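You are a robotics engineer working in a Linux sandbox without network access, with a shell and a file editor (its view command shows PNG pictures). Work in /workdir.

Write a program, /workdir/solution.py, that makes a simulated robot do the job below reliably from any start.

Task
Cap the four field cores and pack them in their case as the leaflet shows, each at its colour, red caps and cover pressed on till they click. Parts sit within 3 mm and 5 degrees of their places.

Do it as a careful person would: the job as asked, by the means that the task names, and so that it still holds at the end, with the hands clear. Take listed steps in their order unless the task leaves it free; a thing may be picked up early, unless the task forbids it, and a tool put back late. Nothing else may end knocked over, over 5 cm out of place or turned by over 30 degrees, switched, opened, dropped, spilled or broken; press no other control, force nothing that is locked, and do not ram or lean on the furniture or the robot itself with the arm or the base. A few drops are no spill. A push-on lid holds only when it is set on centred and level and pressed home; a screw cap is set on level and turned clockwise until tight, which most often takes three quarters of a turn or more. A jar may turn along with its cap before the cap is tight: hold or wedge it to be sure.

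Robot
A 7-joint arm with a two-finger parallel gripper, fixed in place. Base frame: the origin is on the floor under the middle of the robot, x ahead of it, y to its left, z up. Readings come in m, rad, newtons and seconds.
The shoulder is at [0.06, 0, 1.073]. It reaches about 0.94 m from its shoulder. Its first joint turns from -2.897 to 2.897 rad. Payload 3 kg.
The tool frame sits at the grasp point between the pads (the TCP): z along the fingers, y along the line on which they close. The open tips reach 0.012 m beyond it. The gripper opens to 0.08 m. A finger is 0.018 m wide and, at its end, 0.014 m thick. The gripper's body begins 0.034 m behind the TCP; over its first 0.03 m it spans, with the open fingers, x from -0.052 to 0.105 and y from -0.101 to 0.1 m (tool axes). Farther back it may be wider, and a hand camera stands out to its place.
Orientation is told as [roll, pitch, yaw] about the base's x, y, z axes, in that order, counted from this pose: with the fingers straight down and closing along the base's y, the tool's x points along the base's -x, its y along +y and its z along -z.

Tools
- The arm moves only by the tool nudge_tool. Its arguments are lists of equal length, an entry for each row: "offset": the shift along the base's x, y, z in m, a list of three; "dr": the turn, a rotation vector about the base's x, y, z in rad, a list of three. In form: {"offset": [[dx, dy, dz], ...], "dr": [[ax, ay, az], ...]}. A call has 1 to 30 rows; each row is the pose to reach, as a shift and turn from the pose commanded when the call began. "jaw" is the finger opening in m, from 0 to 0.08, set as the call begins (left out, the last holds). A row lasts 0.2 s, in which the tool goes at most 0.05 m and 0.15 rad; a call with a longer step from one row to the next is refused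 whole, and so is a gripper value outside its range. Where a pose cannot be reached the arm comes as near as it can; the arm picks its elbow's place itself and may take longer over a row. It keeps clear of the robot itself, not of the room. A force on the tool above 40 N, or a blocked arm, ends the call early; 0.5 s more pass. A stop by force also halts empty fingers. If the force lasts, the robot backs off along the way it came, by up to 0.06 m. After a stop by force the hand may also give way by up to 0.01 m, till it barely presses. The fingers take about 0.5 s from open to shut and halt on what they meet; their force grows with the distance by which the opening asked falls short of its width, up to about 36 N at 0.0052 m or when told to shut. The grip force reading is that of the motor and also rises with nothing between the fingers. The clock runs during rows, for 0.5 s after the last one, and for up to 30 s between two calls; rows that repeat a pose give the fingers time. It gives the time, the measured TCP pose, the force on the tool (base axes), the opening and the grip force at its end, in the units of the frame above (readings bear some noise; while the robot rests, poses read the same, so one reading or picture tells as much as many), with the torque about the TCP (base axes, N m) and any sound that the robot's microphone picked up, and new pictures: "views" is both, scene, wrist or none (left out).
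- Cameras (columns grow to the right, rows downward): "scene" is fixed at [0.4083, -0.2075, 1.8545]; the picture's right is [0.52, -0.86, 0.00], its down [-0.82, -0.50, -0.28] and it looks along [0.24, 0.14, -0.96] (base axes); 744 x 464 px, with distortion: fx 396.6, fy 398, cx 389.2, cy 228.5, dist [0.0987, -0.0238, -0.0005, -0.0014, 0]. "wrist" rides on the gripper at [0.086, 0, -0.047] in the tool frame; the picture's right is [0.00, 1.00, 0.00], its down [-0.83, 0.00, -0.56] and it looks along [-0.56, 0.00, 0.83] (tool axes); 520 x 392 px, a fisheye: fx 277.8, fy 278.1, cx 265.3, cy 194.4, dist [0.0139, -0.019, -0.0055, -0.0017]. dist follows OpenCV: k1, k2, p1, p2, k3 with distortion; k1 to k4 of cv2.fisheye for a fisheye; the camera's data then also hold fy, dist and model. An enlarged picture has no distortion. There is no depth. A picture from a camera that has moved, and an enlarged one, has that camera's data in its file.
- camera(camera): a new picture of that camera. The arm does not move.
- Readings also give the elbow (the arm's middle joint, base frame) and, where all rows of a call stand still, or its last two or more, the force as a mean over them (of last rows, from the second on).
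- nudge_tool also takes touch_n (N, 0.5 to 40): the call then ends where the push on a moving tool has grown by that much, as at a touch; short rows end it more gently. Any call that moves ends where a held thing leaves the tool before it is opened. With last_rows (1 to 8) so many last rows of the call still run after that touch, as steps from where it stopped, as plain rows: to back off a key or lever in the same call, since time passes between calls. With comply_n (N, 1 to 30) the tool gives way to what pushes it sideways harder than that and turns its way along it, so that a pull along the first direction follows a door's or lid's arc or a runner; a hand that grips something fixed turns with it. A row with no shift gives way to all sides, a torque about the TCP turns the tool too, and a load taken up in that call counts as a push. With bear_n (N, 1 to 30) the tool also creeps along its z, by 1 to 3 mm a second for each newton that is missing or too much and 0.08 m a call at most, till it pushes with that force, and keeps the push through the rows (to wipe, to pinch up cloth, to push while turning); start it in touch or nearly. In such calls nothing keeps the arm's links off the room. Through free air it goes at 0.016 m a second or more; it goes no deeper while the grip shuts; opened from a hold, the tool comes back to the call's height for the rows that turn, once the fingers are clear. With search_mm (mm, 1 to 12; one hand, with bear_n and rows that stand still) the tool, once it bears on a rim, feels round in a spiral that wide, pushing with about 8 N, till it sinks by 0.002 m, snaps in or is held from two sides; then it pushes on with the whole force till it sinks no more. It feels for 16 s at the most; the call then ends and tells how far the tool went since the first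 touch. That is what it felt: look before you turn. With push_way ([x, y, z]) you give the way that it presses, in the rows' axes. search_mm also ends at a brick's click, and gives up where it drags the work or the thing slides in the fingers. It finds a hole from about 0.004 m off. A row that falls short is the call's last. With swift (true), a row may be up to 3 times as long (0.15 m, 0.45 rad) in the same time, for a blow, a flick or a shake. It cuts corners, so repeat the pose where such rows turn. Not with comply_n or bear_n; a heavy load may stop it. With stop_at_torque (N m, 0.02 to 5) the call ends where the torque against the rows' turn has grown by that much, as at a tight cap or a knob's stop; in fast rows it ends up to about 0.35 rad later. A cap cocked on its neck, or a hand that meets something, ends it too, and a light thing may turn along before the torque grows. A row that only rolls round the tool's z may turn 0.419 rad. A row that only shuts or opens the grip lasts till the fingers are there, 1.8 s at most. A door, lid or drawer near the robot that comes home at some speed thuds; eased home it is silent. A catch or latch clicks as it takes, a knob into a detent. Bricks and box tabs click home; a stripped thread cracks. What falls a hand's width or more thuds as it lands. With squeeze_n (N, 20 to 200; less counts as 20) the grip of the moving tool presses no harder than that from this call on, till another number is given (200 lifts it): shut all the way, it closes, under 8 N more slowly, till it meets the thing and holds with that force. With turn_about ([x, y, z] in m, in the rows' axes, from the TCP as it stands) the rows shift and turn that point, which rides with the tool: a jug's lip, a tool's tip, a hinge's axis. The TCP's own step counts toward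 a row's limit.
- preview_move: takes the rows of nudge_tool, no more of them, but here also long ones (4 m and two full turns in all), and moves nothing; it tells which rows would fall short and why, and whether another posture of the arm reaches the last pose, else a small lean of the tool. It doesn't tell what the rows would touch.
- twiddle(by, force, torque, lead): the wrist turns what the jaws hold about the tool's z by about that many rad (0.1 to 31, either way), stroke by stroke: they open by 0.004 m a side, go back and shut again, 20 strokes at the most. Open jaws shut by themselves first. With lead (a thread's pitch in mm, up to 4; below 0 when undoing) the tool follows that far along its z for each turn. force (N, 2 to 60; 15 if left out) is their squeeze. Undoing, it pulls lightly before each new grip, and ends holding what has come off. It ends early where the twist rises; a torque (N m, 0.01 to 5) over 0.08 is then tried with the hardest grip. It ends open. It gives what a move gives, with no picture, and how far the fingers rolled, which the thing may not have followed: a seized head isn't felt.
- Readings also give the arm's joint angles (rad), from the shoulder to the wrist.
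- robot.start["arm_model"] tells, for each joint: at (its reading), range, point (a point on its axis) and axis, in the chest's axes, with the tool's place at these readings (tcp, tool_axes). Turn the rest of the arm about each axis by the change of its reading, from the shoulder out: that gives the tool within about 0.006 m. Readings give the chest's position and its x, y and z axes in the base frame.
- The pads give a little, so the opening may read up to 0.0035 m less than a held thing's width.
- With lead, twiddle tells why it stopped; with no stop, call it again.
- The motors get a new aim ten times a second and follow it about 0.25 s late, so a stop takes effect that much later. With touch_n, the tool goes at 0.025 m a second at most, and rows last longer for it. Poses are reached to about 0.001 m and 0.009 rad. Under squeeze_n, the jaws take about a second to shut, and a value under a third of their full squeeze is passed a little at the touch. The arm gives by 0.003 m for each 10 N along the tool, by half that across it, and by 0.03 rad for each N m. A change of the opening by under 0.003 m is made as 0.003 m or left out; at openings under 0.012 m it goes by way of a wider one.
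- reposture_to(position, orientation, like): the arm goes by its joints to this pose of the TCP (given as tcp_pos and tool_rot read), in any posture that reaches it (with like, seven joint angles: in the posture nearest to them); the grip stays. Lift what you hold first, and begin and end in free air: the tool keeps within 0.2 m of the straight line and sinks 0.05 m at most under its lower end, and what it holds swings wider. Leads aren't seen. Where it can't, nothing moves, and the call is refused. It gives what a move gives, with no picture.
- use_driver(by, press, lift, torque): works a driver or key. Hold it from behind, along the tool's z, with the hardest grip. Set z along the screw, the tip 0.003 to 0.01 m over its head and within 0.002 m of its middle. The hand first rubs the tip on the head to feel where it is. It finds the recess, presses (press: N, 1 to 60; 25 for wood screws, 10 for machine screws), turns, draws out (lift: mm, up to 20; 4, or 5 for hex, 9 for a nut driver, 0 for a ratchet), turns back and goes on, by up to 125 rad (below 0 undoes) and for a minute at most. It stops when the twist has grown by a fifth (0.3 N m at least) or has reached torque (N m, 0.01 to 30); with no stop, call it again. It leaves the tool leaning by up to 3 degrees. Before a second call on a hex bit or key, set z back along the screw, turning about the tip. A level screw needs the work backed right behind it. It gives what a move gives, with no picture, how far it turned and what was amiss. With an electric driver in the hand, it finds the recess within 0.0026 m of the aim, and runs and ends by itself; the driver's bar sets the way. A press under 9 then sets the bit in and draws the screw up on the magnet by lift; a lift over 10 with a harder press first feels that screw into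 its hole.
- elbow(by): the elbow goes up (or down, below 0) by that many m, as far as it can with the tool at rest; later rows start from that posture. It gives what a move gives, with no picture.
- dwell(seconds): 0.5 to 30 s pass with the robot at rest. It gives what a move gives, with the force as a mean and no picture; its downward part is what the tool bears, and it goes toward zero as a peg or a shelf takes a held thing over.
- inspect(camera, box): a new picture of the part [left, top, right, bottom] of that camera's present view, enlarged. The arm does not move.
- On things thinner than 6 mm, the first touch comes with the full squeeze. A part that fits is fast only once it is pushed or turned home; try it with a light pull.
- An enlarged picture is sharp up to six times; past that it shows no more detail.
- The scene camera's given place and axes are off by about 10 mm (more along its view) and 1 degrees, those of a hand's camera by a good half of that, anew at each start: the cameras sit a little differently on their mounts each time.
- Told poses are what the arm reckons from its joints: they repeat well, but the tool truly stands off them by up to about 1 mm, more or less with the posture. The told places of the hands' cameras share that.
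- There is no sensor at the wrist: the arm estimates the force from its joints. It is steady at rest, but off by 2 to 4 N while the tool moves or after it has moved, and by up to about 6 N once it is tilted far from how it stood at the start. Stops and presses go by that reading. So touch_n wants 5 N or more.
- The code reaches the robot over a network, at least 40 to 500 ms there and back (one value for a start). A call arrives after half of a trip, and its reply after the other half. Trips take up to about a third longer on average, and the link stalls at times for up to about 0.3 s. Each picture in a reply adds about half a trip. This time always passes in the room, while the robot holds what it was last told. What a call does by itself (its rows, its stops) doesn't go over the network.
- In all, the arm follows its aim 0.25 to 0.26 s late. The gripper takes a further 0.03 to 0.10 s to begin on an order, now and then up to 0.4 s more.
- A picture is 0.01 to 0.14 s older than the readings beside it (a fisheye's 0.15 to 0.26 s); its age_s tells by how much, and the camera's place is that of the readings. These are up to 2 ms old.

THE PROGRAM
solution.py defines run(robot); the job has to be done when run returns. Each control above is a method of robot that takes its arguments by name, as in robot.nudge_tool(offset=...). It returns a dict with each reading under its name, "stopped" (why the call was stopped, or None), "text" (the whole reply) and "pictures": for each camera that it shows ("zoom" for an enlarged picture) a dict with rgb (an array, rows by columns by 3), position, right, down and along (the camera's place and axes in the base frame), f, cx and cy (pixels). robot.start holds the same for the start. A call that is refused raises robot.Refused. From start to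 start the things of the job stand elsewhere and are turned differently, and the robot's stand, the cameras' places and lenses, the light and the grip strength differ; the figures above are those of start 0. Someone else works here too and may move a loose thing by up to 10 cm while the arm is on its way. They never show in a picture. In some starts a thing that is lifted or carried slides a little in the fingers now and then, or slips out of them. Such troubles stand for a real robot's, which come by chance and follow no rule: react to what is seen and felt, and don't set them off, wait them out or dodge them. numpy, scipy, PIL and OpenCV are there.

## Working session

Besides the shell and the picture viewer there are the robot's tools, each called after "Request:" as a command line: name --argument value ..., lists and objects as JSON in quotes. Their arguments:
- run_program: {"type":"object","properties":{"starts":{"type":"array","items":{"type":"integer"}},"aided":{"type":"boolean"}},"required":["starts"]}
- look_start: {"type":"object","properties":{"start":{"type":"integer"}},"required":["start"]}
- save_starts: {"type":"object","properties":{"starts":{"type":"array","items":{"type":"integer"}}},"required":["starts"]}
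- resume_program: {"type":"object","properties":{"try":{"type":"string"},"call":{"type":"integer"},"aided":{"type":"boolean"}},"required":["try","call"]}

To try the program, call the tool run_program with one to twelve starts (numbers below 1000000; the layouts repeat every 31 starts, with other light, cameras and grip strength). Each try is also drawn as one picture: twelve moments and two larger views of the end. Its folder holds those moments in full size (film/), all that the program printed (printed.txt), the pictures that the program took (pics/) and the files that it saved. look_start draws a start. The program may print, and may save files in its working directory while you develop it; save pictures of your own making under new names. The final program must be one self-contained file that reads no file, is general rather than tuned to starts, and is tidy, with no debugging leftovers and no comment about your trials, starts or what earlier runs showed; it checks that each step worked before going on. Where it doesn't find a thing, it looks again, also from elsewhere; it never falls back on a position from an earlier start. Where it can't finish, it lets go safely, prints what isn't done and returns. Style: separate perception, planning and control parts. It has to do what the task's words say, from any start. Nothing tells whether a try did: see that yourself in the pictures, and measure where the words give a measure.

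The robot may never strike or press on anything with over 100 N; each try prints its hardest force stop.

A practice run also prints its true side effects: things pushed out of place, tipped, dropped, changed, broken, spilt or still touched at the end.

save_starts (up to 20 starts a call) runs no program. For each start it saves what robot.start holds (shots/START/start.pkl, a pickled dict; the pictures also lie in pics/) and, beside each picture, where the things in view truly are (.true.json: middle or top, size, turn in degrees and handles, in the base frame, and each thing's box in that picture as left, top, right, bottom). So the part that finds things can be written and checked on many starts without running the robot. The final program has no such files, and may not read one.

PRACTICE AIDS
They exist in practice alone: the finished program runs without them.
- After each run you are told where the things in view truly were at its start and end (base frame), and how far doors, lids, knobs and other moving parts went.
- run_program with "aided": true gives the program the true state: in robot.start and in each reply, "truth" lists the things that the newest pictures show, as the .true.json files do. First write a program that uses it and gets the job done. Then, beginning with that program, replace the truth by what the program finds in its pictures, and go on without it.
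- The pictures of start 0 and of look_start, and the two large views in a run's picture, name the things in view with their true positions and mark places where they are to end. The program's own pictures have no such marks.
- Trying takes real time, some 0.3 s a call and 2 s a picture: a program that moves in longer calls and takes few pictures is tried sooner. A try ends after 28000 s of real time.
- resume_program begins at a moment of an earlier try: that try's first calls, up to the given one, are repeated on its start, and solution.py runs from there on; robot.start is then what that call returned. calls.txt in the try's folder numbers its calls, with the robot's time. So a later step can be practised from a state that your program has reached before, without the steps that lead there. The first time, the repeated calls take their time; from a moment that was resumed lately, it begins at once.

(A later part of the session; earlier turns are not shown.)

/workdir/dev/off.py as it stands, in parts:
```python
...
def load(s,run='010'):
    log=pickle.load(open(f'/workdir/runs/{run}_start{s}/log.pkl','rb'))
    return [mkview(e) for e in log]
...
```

Request:
run_program --starts '[100,101,102,103,104,105,106,107,108,109,110,111]' --aided false

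```text
start 100: the program ran to its end; ended at 640 s after 366 calls; force stops 0; side effects: none; picture: runs/036_start100/film.png
truly, at the start (base frame, m): foot cap middle [0.31, 0.566, 0.748], turned -58.0 degrees; field core middle [0.156, 0.536, 0.765], turned -141.0 degrees; foot cap middle [0.208, 0.649, 0.748], turned 126.0 degrees; field core middle [0.608, 0.156, 0.765], turned 73.0 degrees; foot cap middle [0.493, 0.689, 0.748], turned -53.0 degrees; field core middle [0.684, 0.078, 0.765], turned -150.0 degrees; foot cap middle [0.369, 0.72, 0.748], turned -168.0 degrees; field core middle [0.272, 0.483, 0.765], turned -145.0 degrees; top cap middle [0.682, 0.259, 0.746], turned 52.0 degrees; top cap middle [0.741, 0.149, 0.746], turned 68.0 degrees; top cap middle [0.779, 0.284, 0.746], turned -25.0 degrees; top cap middle [0.84, 0.206, 0.746], turned -24.0 degrees; case cover middle [0.624, 0.521, 0.786], turned -45.0 degrees; core case middle [0.508, 0.409, 0.752], turned -45.0 degrees
truly, at the end (base frame, m): foot cap middle [0.593, 0.334, 0.764], turned -126.0 degrees; field core middle [0.433, 0.496, 0.784], turned -44.0 degrees; foot cap middle [0.54, 0.387, 0.764], turned 141.0 degrees; field core middle [0.486, 0.442, 0.784], turned -45.0 degrees; foot cap middle [0.433, 0.495, 0.764], turned 89.0 degrees; foot cap middle [0.486, 0.441, 0.764], turned -168.0 degrees; top cap middle [0.594, 0.334, 0.806], turned 59.0 degrees; top cap middle [0.541, 0.387, 0.806], turned 61.0 degrees; top cap middle [0.486, 0.442, 0.806], turned -25.0 degrees; top cap middle [0.433, 0.496, 0.806], turned -76.0 degrees; case cover middle [0.513, 0.414, 0.803], turned -45.0 degrees; core case middle [0.509, 0.41, 0.752], turned -45.0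 degrees; leaflet middle [0.723, 0.712, 0.873], turned -45.0 degrees
The case is packed.

start 101: the program ran to its end; ended at 761 s after 392 calls; force stops 0; side effects: none; picture: runs/036_start101/film.png
truly, at the start (base frame, m): foot cap middle [0.259, 0.474, 0.748], turned -52.0 degrees; field core middle [0.071, 0.557, 0.765], turned 20.0 degrees; foot cap middle [0.178, 0.582, 0.748], turned 169.0 degrees; field core middle [0.466, 0.155, 0.765], turned 123.0 degrees; foot cap middle [0.373, 0.668, 0.748], turned 49.0 degrees; field core middle [0.598, 0.007, 0.765], turned -94.0 degrees; foot cap middle [0.316, 0.733, 0.748], turned 129.0 degrees; field core middle [0.214, 0.38, 0.765], turned 27.0 degrees; top cap middle [0.589, 0.169, 0.746], turned 69.0 degrees; top cap middle [0.669, 0.105, 0.746], turned 46.0 degrees; top cap middle [0.726, 0.281, 0.746], turned 46.0 degrees; top cap middle [0.78, 0.201, 0.746], turned 131.0 degrees; case cover middle [0.501, 0.477, 0.786], turned -47.0 degrees; core case middle [0.438, 0.339, 0.752], turned -45.0 degrees
truly, at the end (base frame, m): foot cap middle [0.522, 0.263, 0.764], turned -29.0 degrees; field core middle [0.362, 0.425, 0.784], turned -45.0 degrees; foot cap middle [0.47, 0.317, 0.764], turned 161.0 degrees; field core middle [0.415, 0.37, 0.784], turned -45.0 degrees; foot cap middle [0.415, 0.37, 0.764], turned 78.0 degrees; foot cap middle [0.362, 0.424, 0.764], turned 129.0 degrees; top cap middle [0.522, 0.264, 0.806], turned -149.0 degrees; top cap middle [0.47, 0.317, 0.806], turned 46.0 degrees; top cap middle [0.415, 0.37, 0.806], turned 46.0 degrees; top cap middle [0.362, 0.425, 0.806], turned 131.0 degrees; case cover middle [0.442, 0.343, 0.803], turned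 -45.0 degrees; core case middle [0.438, 0.339, 0.752], turned -45.0 degrees; leaflet middle [0.743, 0.533, 0.873], turned -36.0 degrees
Trying again: a foot cap is not where it was.
Trying again: a foot cap is not where it was.
Trying again: a core slipped out of the fingers.
Trying again: a core slipped out of the fingers.
The case is packed.

start 102: the program ran to its end; ended at 655 s after 371 calls; force stops 0; side effects: none; picture: runs/036_start102/film.png
truly, at the start (base frame, m): foot cap middle [0.339, 0.481, 0.748], turned -45.0 degrees; field core middle [0.198, 0.509, 0.765], turned 43.0 degrees; foot cap middle [0.247, 0.575, 0.748], turned -50.0 degrees; field core middle [0.581, 0.076, 0.765], turned -107.0 degrees; foot cap middle [0.377, 0.559, 0.748], turned -51.0 degrees; field core middle [0.691, -0.046, 0.765], turned -157.0 degrees; foot cap middle [0.435, 0.644, 0.748], turned 123.0 degrees; field core middle [0.302, 0.37, 0.765], turned -36.0 degrees; top cap middle [0.655, 0.165, 0.746], turned 28.0 degrees; top cap middle [0.876, 0.053, 0.746], turned 16.0 degrees; top cap middle [0.759, 0.284, 0.746], turned 74.0 degrees; top cap middle [0.742, 0.067, 0.746], turned 32.0 degrees; case cover middle [0.6, 0.458, 0.786], turned -47.0 degrees; core case middle [0.508, 0.339, 0.752], turned -45.0 degrees
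truly, at the end (base frame, m): foot cap middle [0.593, 0.263, 0.764], turned -22.0 degrees; field core middle [0.433, 0.423, 0.784], turned -46.0 degrees; foot cap middle [0.54, 0.316, 0.764], turned -13.0 degrees; field core middle [0.485, 0.37, 0.784], turned -45.0 degrees; foot cap middle [0.485, 0.37, 0.764], turned -44.0 degrees; field core middle [0.54, 0.316, 0.784], turned -44.0 degrees; foot cap middle [0.432, 0.423, 0.764], turned -81.0 degrees; field core middle [0.594, 0.264, 0.784], turned -46.0 degrees; top cap middle [0.594, 0.264, 0.806], turned 179.0 degrees; top cap middle [0.433, 0.423, 0.806], turned -30.0 degrees; top cap middle [0.485, 0.37, 0.806], turned 79.0 degrees; top cap middle [0.54, 0.316, 0.806], turned 32.0 degrees; case cover middle [0.513, 0.343, 0.803], turned -45.0 degrees; core case middle [0.509, 0.339, 0.752], turned -45.0 degrees; leaflet middle [0.78, 0.581, 0.873], turned -43.0 degrees
Trying again: a core slipped out of the fingers.
The case is packed.

start 103: the program ran to its end; ended at 604 s after 344 calls; force stops 0; side effects: none; picture: runs/036_start103/film.png
truly, at the start (base frame, m): foot cap middle [0.274, 0.558, 0.748], turned -57.0 degrees; field core middle [0.164, 0.482, 0.765], turned -143.0 degrees; foot cap middle [0.136, 0.573, 0.748], turned -69.0 degrees; field core middle [0.427, 0.219, 0.765], turned 174.0 degrees; foot cap middle [0.381, 0.678, 0.748], turned -75.0 degrees; field core middle [0.615, 0.112, 0.765], turned 132.0 degrees; foot cap middle [0.338, 0.794, 0.748], turned 138.0 degrees; field core middle [0.294, 0.384, 0.765], turned 146.0 degrees; top cap middle [0.543, 0.178, 0.746], turned 28.0 degrees; top cap middle [0.707, 0.23, 0.746], turned 133.0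 degrees; top cap middle [0.61, 0.253, 0.746], turned 66.0 degrees; top cap middle [0.687, 0.063, 0.746], turned 13.0 degrees; case cover middle [0.551, 0.517, 0.786], turned -48.0 degrees; core case middle [0.438, 0.409, 0.752], turned -45.0 degrees
truly, at the end (base frame, m): foot cap middle [0.469, 0.387, 0.764], turned -80.0 degrees; field core middle [0.363, 0.495, 0.784], turned -45.0 degrees; field core middle [0.415, 0.441, 0.784], turned -45.0 degrees; foot cap middle [0.415, 0.441, 0.764], turned 76.0 degrees; field core middle [0.47, 0.387, 0.784], turned -46.0 degrees; foot cap middle [0.362, 0.495, 0.764], turned -177.0 degrees; top cap middle [0.523, 0.333, 0.806], turned 119.0 degrees; top cap middle [0.363, 0.495, 0.806], turned 132.0 degrees; top cap middle [0.47, 0.387, 0.806], turned 65.0 degrees; top cap middle [0.415, 0.441, 0.806], turned 13.0 degrees; case cover middle [0.442, 0.414, 0.803], turned -45.0 degrees; core case middle [0.438, 0.41, 0.752], turned -45.0 degrees; leaflet middle [0.697, 0.666, 0.873], turned -55.0 degrees
The case is packed.

start 104: the program ran to its end; ended at 659 s after 387 calls; force stops 0; side effects: none; picture: runs/036_start104/film.png
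truly, at the start (base frame, m): foot cap middle [0.407, 0.499, 0.748], turned -43.0 degrees; field core middle [0.222, 0.455, 0.765], turned 84.0 degrees; foot cap middle [0.293, 0.611, 0.748], turned -71.0 degrees; field core middle [0.605, 0.112, 0.765], turned -39.0 degrees; foot cap middle [0.526, 0.609, 0.748], turned 110.0 degrees; field core middle [0.687, 0.022, 0.765], turned -51.0 degrees; foot cap middle [0.451, 0.68, 0.748], turned -35.0 degrees; field core middle [0.411, 0.318, 0.765], turned -26.0 degrees; top cap middle [0.719, 0.149, 0.746], turned 171.0 degrees; top cap middle [0.837, 0.041, 0.746], turned -163.0 degrees; top cap middle [0.83, 0.211, 0.746], turned 55.0 degrees; top cap middle [0.925, 0.144, 0.746], turned -46.0 degrees; case cover middle [0.668, 0.441, 0.786], turned -45.0 degrees; core case middle [0.579, 0.339, 0.752], turned -45.0 degrees
truly, at the end (base frame, m): foot cap middle [0.664, 0.262, 0.764], turned -78.0 degrees; field core middle [0.503, 0.424, 0.784], turned -45.0 degrees; foot cap middle [0.611, 0.317, 0.764], turned -71.0 degrees; field core middle [0.556, 0.371, 0.784], turned -45.0 degrees; foot cap middle [0.556, 0.371, 0.764], turned -70.0 degrees; field core middle [0.611, 0.317, 0.784], turned -45.0 degrees; foot cap middle [0.503, 0.424, 0.764], turned -19.0 degrees; field core middle [0.664, 0.262, 0.784], turned -45.0 degrees; top cap middle [0.664, 0.262, 0.806], turned -146.0 degrees; top cap middle [0.611, 0.317, 0.806], turned -164.0 degrees; top cap middle [0.556, 0.371, 0.806], turned 11.0 degrees; top cap middle [0.503, 0.424, 0.806], turned -99.0 degrees; case cover middle [0.584, 0.343, 0.803], turned -45.0 degrees; core case middle [0.579, 0.339, 0.752], turned -45.0 degrees; leaflet middle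 [0.798, 0.596, 0.873], turned -53.0 degrees
Trying again: a foot cap slipped out of the fingers.
The case is packed.

start 105: the program ran to its end; ended at 580 s after 365 calls; force stops 0; side effects: none; picture: runs/036_start105/film.png
truly, at the start (base frame, m): foot cap middle [0.277, 0.605, 0.748], turned -44.0 degrees; field core middle [0.215, 0.535, 0.765], turned 12.0 degrees; foot cap middle [0.204, 0.663, 0.748], turned -55.0 degrees; field core middle [0.538, 0.192, 0.765], turned 52.0 degrees; foot cap middle [0.364, 0.676, 0.748], turned -32.0 degrees; field core middle [0.611, 0.101, 0.765], turned -174.0 degrees; foot cap middle [0.297, 0.77, 0.748], turned -38.0 degrees; field core middle [0.263, 0.394, 0.765], turned -94.0 degrees; top cap middle [0.632, 0.274, 0.746], turned 51.0 degrees; top cap middle [0.674, 0.183, 0.746], turned -53.0 degrees; top cap middle [0.699, 0.393, 0.746], turned 139.0 degrees; top cap middle [0.815, 0.342, 0.746], turned 155.0 degrees; case cover middle [0.563, 0.567, 0.786], turned -49.0 degrees
truly, at the end (base frame, m): field core middle [0.396, 0.531, 0.784], turned -45.0 degrees; foot cap middle [0.504, 0.422, 0.764], turned -55.0 degrees; field core middle [0.45, 0.477, 0.784], turned -44.0 degrees; foot cap middle [0.45, 0.477, 0.764], turned -24.0 degrees; field core middle [0.504, 0.422, 0.784], turned -45.0 degrees; foot cap middle [0.396, 0.53, 0.764], turned 8.0 degrees; top cap middle [0.559, 0.369, 0.806], turned 96.0 degrees; top cap middle [0.504, 0.422, 0.806], turned -54.0 degrees; top cap middle [0.45, 0.477, 0.806], turned 161.0 degrees; top cap middle [0.396, 0.531, 0.806], turned 103.0 degrees; case cover middle [0.478, 0.449, 0.803], turned -45.0 degrees; core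 case middle [0.473, 0.445, 0.752], turned -45.0 degrees; leaflet middle [0.673, 0.728, 0.873], turned -50.0 degrees
The case is packed.

start 106: the program ran to its end; ended at 743 s after 364 calls; force stops 0; side effects: none; picture: runs/036_start106/film.png
truly, at the start (base frame, m): foot cap middle [0.281, 0.528, 0.748], turned -56.0 degrees; field core middle [0.149, 0.519, 0.765], turned 67.0 degrees; foot cap middle [0.189, 0.615, 0.748], turned -22.0 degrees; field core middle [0.507, 0.177, 0.765], turned -176.0 degrees; foot cap middle [0.429, 0.648, 0.748], turned -45.0 degrees; field core middle [0.584, 0.088, 0.765], turned -104.0 degrees; foot cap middle [0.365, 0.73, 0.748], turned -81.0 degrees; field core middle [0.288, 0.392, 0.765], turned 163.0 degrees; top cap middle [0.641, 0.177, 0.746], turned 45.0 degrees; top cap middle [0.74, 0.031, 0.746], turned 70.0 degrees; top cap middle [0.717, 0.254, 0.746], turned 162.0 degrees; top cap middle [0.873, 0.258, 0.746], turned -177.0 degrees; case cover middle [0.597, 0.466, 0.786], turned -48.0 degrees; core case middle [0.473, 0.374, 0.752], turned -45.0 degrees
truly, at the end (base frame, m): foot cap middle [0.558, 0.299, 0.764], turned -138.0 degrees; field core middle [0.397, 0.459, 0.784], turned -44.0 degrees; foot cap middle [0.504, 0.352, 0.764], turned 1.0 degrees; field core middle [0.45, 0.406, 0.784], turned -45.0 degrees; foot cap middle [0.45, 0.406, 0.764], turned 105.0 degrees; foot cap middle [0.397, 0.459, 0.764], turned -81.0 degrees; field core middle [0.558, 0.299, 0.784], turned -45.0 degrees; top cap middle [0.558, 0.299, 0.806], turned 113.0 degrees; top cap middle [0.504, 0.351, 0.806], turned 78.0 degrees; top cap middle [0.45, 0.406, 0.806], turned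 155.0 degrees; top cap middle [0.397, 0.459, 0.806], turned 123.0 degrees; case cover middle [0.477, 0.378, 0.803], turned -45.0 degrees; core case middle [0.473, 0.374, 0.752], turned -45.0 degrees; leaflet middle [0.708, 0.645, 0.873], turned -41.0 degrees
Trying again: a core slipped out of the fingers.
The case is packed.

start 107: the program ran to its end; ended at 589 s after 328 calls; force stops 0; side effects: none; picture: runs/036_start107/film.png
truly, at the start (base frame, m): foot cap middle [0.297, 0.535, 0.748], turned -49.0 degrees; field core middle [0.192, 0.49, 0.765], turned -113.0 degrees; foot cap middle [0.176, 0.598, 0.748], turned 153.0 degrees; field core middle [0.488, 0.197, 0.765], turned -38.0 degrees; foot cap middle [0.363, 0.605, 0.748], turned -72.0 degrees; field core middle [0.734, 0.065, 0.765], turned 135.0 degrees; foot cap middle [0.238, 0.732, 0.748], turned 74.0 degrees; field core middle [0.27, 0.403, 0.765], turned 7.0 degrees; top cap middle [0.635, 0.197, 0.746], turned 44.0 degrees; top cap middle [0.691, 0.136, 0.746], turned 51.0 degrees; top cap middle [0.724, 0.308, 0.746], turned 157.0 degrees; top cap middle [0.777, 0.227, 0.746], turned 67.0 degrees; case cover middle [0.568, 0.473, 0.786], turned -41.0 degrees; core case middle [0.473, 0.374, 0.752], turned -45.0 degrees
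truly, at the end (base frame, m): foot cap middle [0.558, 0.298, 0.764], turned -169.0 degrees; field core middle [0.397, 0.459, 0.784], turned -45.0 degrees; foot cap middle [0.505, 0.352, 0.764], turned 154.0 degrees; field core middle [0.452, 0.406, 0.784], turned -45.0 degrees; foot cap middle [0.451, 0.406, 0.764], turned 55.0 degrees; field core middle [0.505, 0.352, 0.784], turned -46.0 degrees; foot cap middle [0.397, 0.459, 0.764], turned 81.0 degrees; top cap middle [0.558, 0.298, 0.806], turned 88.0 degrees; top cap middle [0.505, 0.352, 0.806], turned 52.0 degrees; top cap middle [0.452, 0.406, 0.806], turned 149.0 degrees; top cap middle [0.397, 0.459, 0.806], turned 67.0 degrees; case cover middle [0.478, 0.378, 0.803], turned -45.0 degrees; core case middle [0.473, 0.374, 0.752], turned -45.0 degrees; leaflet middle [0.756, 0.608, 0.873], turned -58.0 degrees
The case is packed.

start 108: the program ran to its end; ended at 653 s after 386 calls; force stops 0; side effects: none; picture: runs/036_start108/film.png
truly, at the start (base frame, m): foot cap middle [0.185, 0.576, 0.748], turned -47.0 degrees; field core middle [0.079, 0.617, 0.765], turned 43.0 degrees; foot cap middle [0.159, 0.692, 0.748], turned -43.0 degrees; field core middle [0.44, 0.245, 0.765], turned -50.0 degrees; foot cap middle [0.278, 0.666, 0.748], turned 37.0 degrees; field core middle [0.492, 0.166, 0.765], turned -100.0 degrees; foot cap middle [0.266, 0.774, 0.748], turned 133.0 degrees; field core middle [0.208, 0.461, 0.765], turned -24.0 degrees; top cap middle [0.564, 0.216, 0.746], turned -50.0 degrees; top cap middle [0.793, 0.232, 0.746], turned 5.0 degrees; top cap middle [0.682, 0.389, 0.746], turned 57.0 degrees; top cap middle [0.665, 0.287, 0.746], turned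 54.0 degrees; case cover middle [0.521, 0.532, 0.786], turned -46.0 degrees
truly, at the end (base frame, m): foot cap middle [0.487, 0.369, 0.764], turned -70.0 degrees; field core middle [0.326, 0.531, 0.784], turned -45.0 degrees; foot cap middle [0.434, 0.423, 0.764], turned 8.0 degrees; field core middle [0.38, 0.476, 0.784], turned -45.0 degrees; foot cap middle [0.379, 0.476, 0.764], turned 44.0 degrees; field core middle [0.435, 0.423, 0.784], turned -45.0 degrees; foot cap middle [0.326, 0.531, 0.764], turned 102.0 degrees; field core middle [0.487, 0.369, 0.784], turned -46.0 degrees; top cap middle [0.487, 0.369, 0.806], turned 40.0 degrees; top cap middle [0.326, 0.531, 0.806], turned 5.0 degrees; top cap middle [0.38, 0.476, 0.806], turned 81.0 degrees; top cap middle [0.435, 0.423, 0.806], turned 55.0 degrees; case cover middle [0.407, 0.449, 0.803], turned -45.0 degrees; core case middle [0.403, 0.445, 0.752], turned -45.0 degrees; leaflet middle [0.662, 0.662, 0.873], turned -48.0 degrees
Trying again: a foot cap slipped out of the fingers.
Trying again: a foot cap slipped out of the fingers.
The case is packed.

start 109: the program ran to its end; ended at 745 s after 375 calls; force stops 0; side effects: none; picture: runs/036_start109/film.png
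truly, at the start (base frame, m): foot cap middle [0.348, 0.615, 0.748], turned -48.0 degrees; field core middle [0.144, 0.562, 0.765], turned -46.0 degrees; foot cap middle [0.22, 0.623, 0.748], turned 120.0 degrees; field core middle [0.484, 0.228, 0.765], turned 172.0 degrees; foot cap middle [0.417, 0.674, 0.748], turned 127.0 degrees; field core middle [0.674, 0.032, 0.765], turned 118.0 degrees; foot cap middle [0.369, 0.78, 0.748], turned 59.0 degrees; field core middle [0.364, 0.389, 0.765], turned -102.0 degrees; top cap middle [0.655, 0.244, 0.746], turned -69.0 degrees; top cap middle [0.782, 0.12, 0.746], turned 103.0 degrees; top cap middle [0.804, 0.36, 0.746], turned 84.0 degrees; top cap middle [0.722, 0.187, 0.746], turned -53.0 degrees; case cover middle [0.622, 0.518, 0.786], turned -47.0 degrees; core case middle [0.508, 0.409, 0.752], turned -45.0 degrees
truly, at the end (base frame, m): foot cap middle [0.54, 0.388, 0.764], turned -11.0 degrees; field core middle [0.433, 0.496, 0.784], turned -45.0 degrees; foot cap middle [0.594, 0.334, 0.764], turned 38.0 degrees; field core middle [0.487, 0.442, 0.784], turned -45.0 degrees; foot cap middle [0.487, 0.441, 0.764], turned 151.0 degrees; field core middle [0.54, 0.388, 0.784], turned -46.0 degrees; foot cap middle [0.433, 0.495, 0.764], turned 127.0 degrees; field core middle [0.594, 0.334, 0.784], turned -45.0 degrees; top cap middle [0.594, 0.334, 0.806], turned -47.0 degrees; top cap middle [0.487, 0.442, 0.806], turned 103.0 degrees; top cap middle [0.433, 0.496, 0.806], turned 56.0 degrees; top cap middle [0.54, 0.388, 0.806], turned -54.0 degrees; case cover middle [0.513, 0.414, 0.803], turned -45.0 degrees; core case middle [0.509, 0.41, 0.752], turned -45.0 degrees; leaflet middle [0.751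, 0.647, 0.873], turned -45.0 degrees
Trying again: a cover slipped out of the fingers.
The case is packed.

start 110: the program ran to its end; ended at 524 s after 328 calls; force stops 0; side effects: none; picture: runs/036_start110/film.png
truly, at the start (base frame, m): foot cap middle [0.202, 0.532, 0.748], turned 71.0 degrees; field core middle [0.157, 0.444, 0.765], turned 82.0 degrees; foot cap middle [0.074, 0.618, 0.748], turned -23.0 degrees; field core middle [0.561, 0.127, 0.765], turned -44.0 degrees; foot cap middle [0.358, 0.644, 0.748], turned 145.0 degrees; field core middle [0.641, 0.032, 0.765], turned -146.0 degrees; foot cap middle [0.281, 0.588, 0.748], turned -98.0 degrees; field core middle [0.272, 0.38, 0.765], turned -120.0 degrees; top cap middle [0.576, 0.216, 0.746], turned -41.0 degrees; top cap middle [0.821, 0.143, 0.746], turned -56.0 degrees; top cap middle [0.732, 0.315, 0.746], turned 1.0 degrees; top cap middle [0.697, 0.173, 0.746], turned -24.0 degrees; case cover middle [0.536, 0.494, 0.786], turned -45.0 degrees
truly, at the end (base frame, m): foot cap middle [0.522, 0.334, 0.764], turned -4.0 degrees; field core middle [0.362, 0.496, 0.784], turned -46.0 degrees; foot cap middle [0.469, 0.387, 0.764], turned -23.0 degrees; field core middle [0.415, 0.441, 0.784], turned -45.0 degrees; foot cap middle [0.362, 0.496, 0.764], turned -72.0 degrees; field core middle [0.469, 0.387, 0.784], turned -45.0 degrees; foot cap middle [0.414, 0.441, 0.764], turned 29.0 degrees; field core middle [0.522, 0.334, 0.784], turned -45.0 degrees; top cap middle [0.522, 0.334, 0.806], turned 12.0 degrees; top cap middle [0.362, 0.496, 0.806], turned -56.0 degrees; top cap middle [0.415, 0.441, 0.806], turned 1.0 degrees; top cap middle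 [0.469, 0.387, 0.806], turned -32.0 degrees; case cover middle [0.442, 0.414, 0.803], turned -45.0 degrees; core case middle [0.438, 0.41, 0.752], turned -45.0 degrees; leaflet middle [0.684, 0.63, 0.873], turned -55.0 degrees
The case is packed.

start 111: the program ran to its end; ended at 602 s after 353 calls; force stops 0; side effects: none; picture: runs/036_start111/film.png
truly, at the start (base frame, m): foot cap middle [0.131, 0.498, 0.748], turned 53.0 degrees; field core middle [0.0, 0.637, 0.765], turned -19.0 degrees; foot cap middle [0.154, 0.624, 0.748], turned 22.0 degrees; field core middle [0.454, 0.199, 0.765], turned 136.0 degrees; foot cap middle [0.336, 0.681, 0.748], turned 47.0 degrees; field core middle [0.481, 0.113, 0.765], turned 29.0 degrees; foot cap middle [0.311, 0.786, 0.748], turned 35.0 degrees; field core middle [0.201, 0.422, 0.765], turned 139.0 degrees; top cap middle [0.551, 0.208, 0.746], turned -141.0 degrees; top cap middle [0.585, 0.098, 0.746], turned 134.0 degrees; top cap middle [0.602, 0.308, 0.746], turned -46.0 degrees; top cap middle [0.693, 0.247, 0.746], turned -168.0 degrees; case cover middle [0.486, 0.514, 0.786], turned -46.0 degrees; core case middle [0.367, 0.409, 0.752], turned -45.0 degrees
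truly, at the end (base frame, m): field core middle [0.29, 0.495, 0.784], turned -46.0 degrees; foot cap middle [0.399, 0.387, 0.764], turned 21.0 degrees; field core middle [0.345, 0.441, 0.784], turned -45.0 degrees; foot cap middle [0.345, 0.441, 0.764], turned -155.0 degrees; field core middle [0.399, 0.387, 0.784], turned -45.0 degrees; foot cap middle [0.291, 0.495, 0.764], turned 96.0 degrees; top cap middle [0.453, 0.333, 0.806], turned -51.0 degrees; top cap middle [0.399, 0.387, 0.806], turned 134.0 degrees; top cap middle [0.345, 0.441, 0.806], turned 7.0 degrees; top cap middle [0.29, 0.495, 0.806], turned -168.0 degrees; case cover middle [0.371, 0.414, 0.803], turned -45.0 degrees; core case middle [0.367, 0.41, 0.752], turned -45.0 degrees; leaflet middle [0.675, 0.611, 0.873], turned -52.0 degrees
The case is packed.
```

View /workdir/runs/036_start109/film.png

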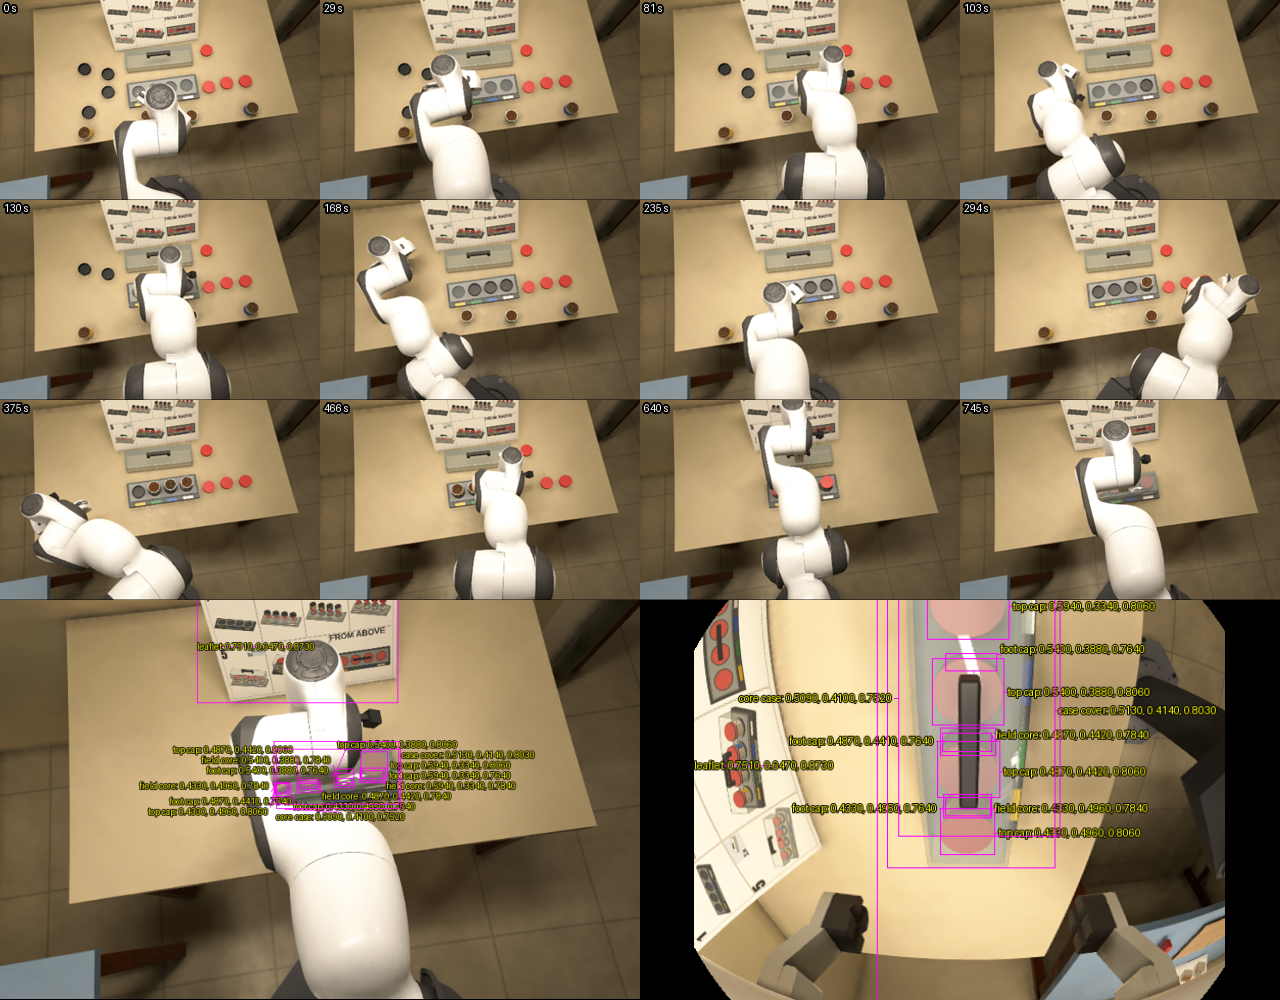

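```bash
cd /workdir && ls runs/036_start109 runs/036_start109/film && ls runs/036_start100/pics | tail -20 && tail -40 runs/036_start109/calls.txt | cut -c1-200; cat runs/036_start109/printed.txt
```

```text
runs/036_start109:
calls.txt
film
film.png
pics
printed.txt
solution.py

runs/036_start109/film:
00_0s.png
01_29s.png
02_81s.png
03_103s.png
04_130s.png
05_168s.png
06_235s.png
07_294s.png
08_375s.png
09_466s.png
10_640s.png
11_745s.png
369_zoom.json
369_zoom.png
379_zoom.json
379_zoom.png
382_wrist.json
382_wrist.png
384_wrist.json
384_wrist.png
387_wrist.json
387_wrist.png
390_wrist.json
390_wrist.png
392_zoom.json
392_zoom.png
398_zoom.json
398_zoom.png
401_zoom.json
401_zoom.png
410_zoom.json
410_zoom.png
336 640.6 s camera
337 642.3 s nudge_tool
338 642.6 s inspect
339 645.6 s nudge_tool
340 647.8 s nudge_tool
341 649.6 s nudge_tool
342 651.6 s nudge_tool
343 653.0 s nudge_tool
344 658.2 s nudge_tool
345 658.5 s camera
346 662.8 s nudge_tool
347 666.8 s nudge_tool
348 670.6 s nudge_tool
349 671.9 s elbow
350 672.2 s camera
351 678.0 s nudge_tool
352 678.3 s camera
353 710.1 s nudge_tool
354 711.5 s nudge_tool
355 711.8 s camera
356 713.5 s nudge_tool
357 713.8 s inspect
358 716.8 s nudge_tool
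359 718.6 s nudge_tool
360 720.7 s nudge_tool
361 723.2 s nudge_tool
362 724.5 s nudge_tool
363 724.8 s inspect
364 726.8 s nudge_tool
365 727.1 s inspect
366 728.9 s nudge_tool
367 732.0 s nudge_tool
368 734.4 s nudge_tool
369 735.6 s nudge_tool
370 736.8 s nudge_tool
371 739.4 s nudge_tool
372 741.1 s nudge_tool
373 742.5 s nudge_tool
374 742.8 s inspect
375 745.2 s nudge_tool
Trying again: a cover slipped out of the fingers.
The case is packed.
```

```bash
cd /workdir/dev && cat > t57.py <<'EOF'
import sys,glob,json,os,numpy as np,cv2
rows=[]
for d in sys.argv[1:]:
    c=[]
    for f in sorted(glob.glob(d+'/pics/*_wrist.json')):
        j=json.load(open(f)); a=np.array(j['along']); p=j['position']
        if abs(p[2]-0.9417)<0.004 and abs(np.arctan2(a[1],a[0])-np.pi/4)<0.05 and abs(a[2]+0.83)<0.02: c.append(f)
    ims=[cv2.imread(f[:-4]+'png')[110:270,105:425] for f in c[-2:]]
    im=np.hstack(ims); cv2.putText(im,os.path.basename(d)+' n=%d'%len(c),(4,14),0,0.5,(255,0,255),2); rows.append(im)
if len(rows)%2: rows.append(rows[0]*0)
cv2.imwrite('/tmp/m.png',np.vstack([np.hstack(rows[i:i+2]) for i in range(0,len(rows),2)]))
EOF
python t57.py ../runs/036_start*
```

```text
(no output)
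```

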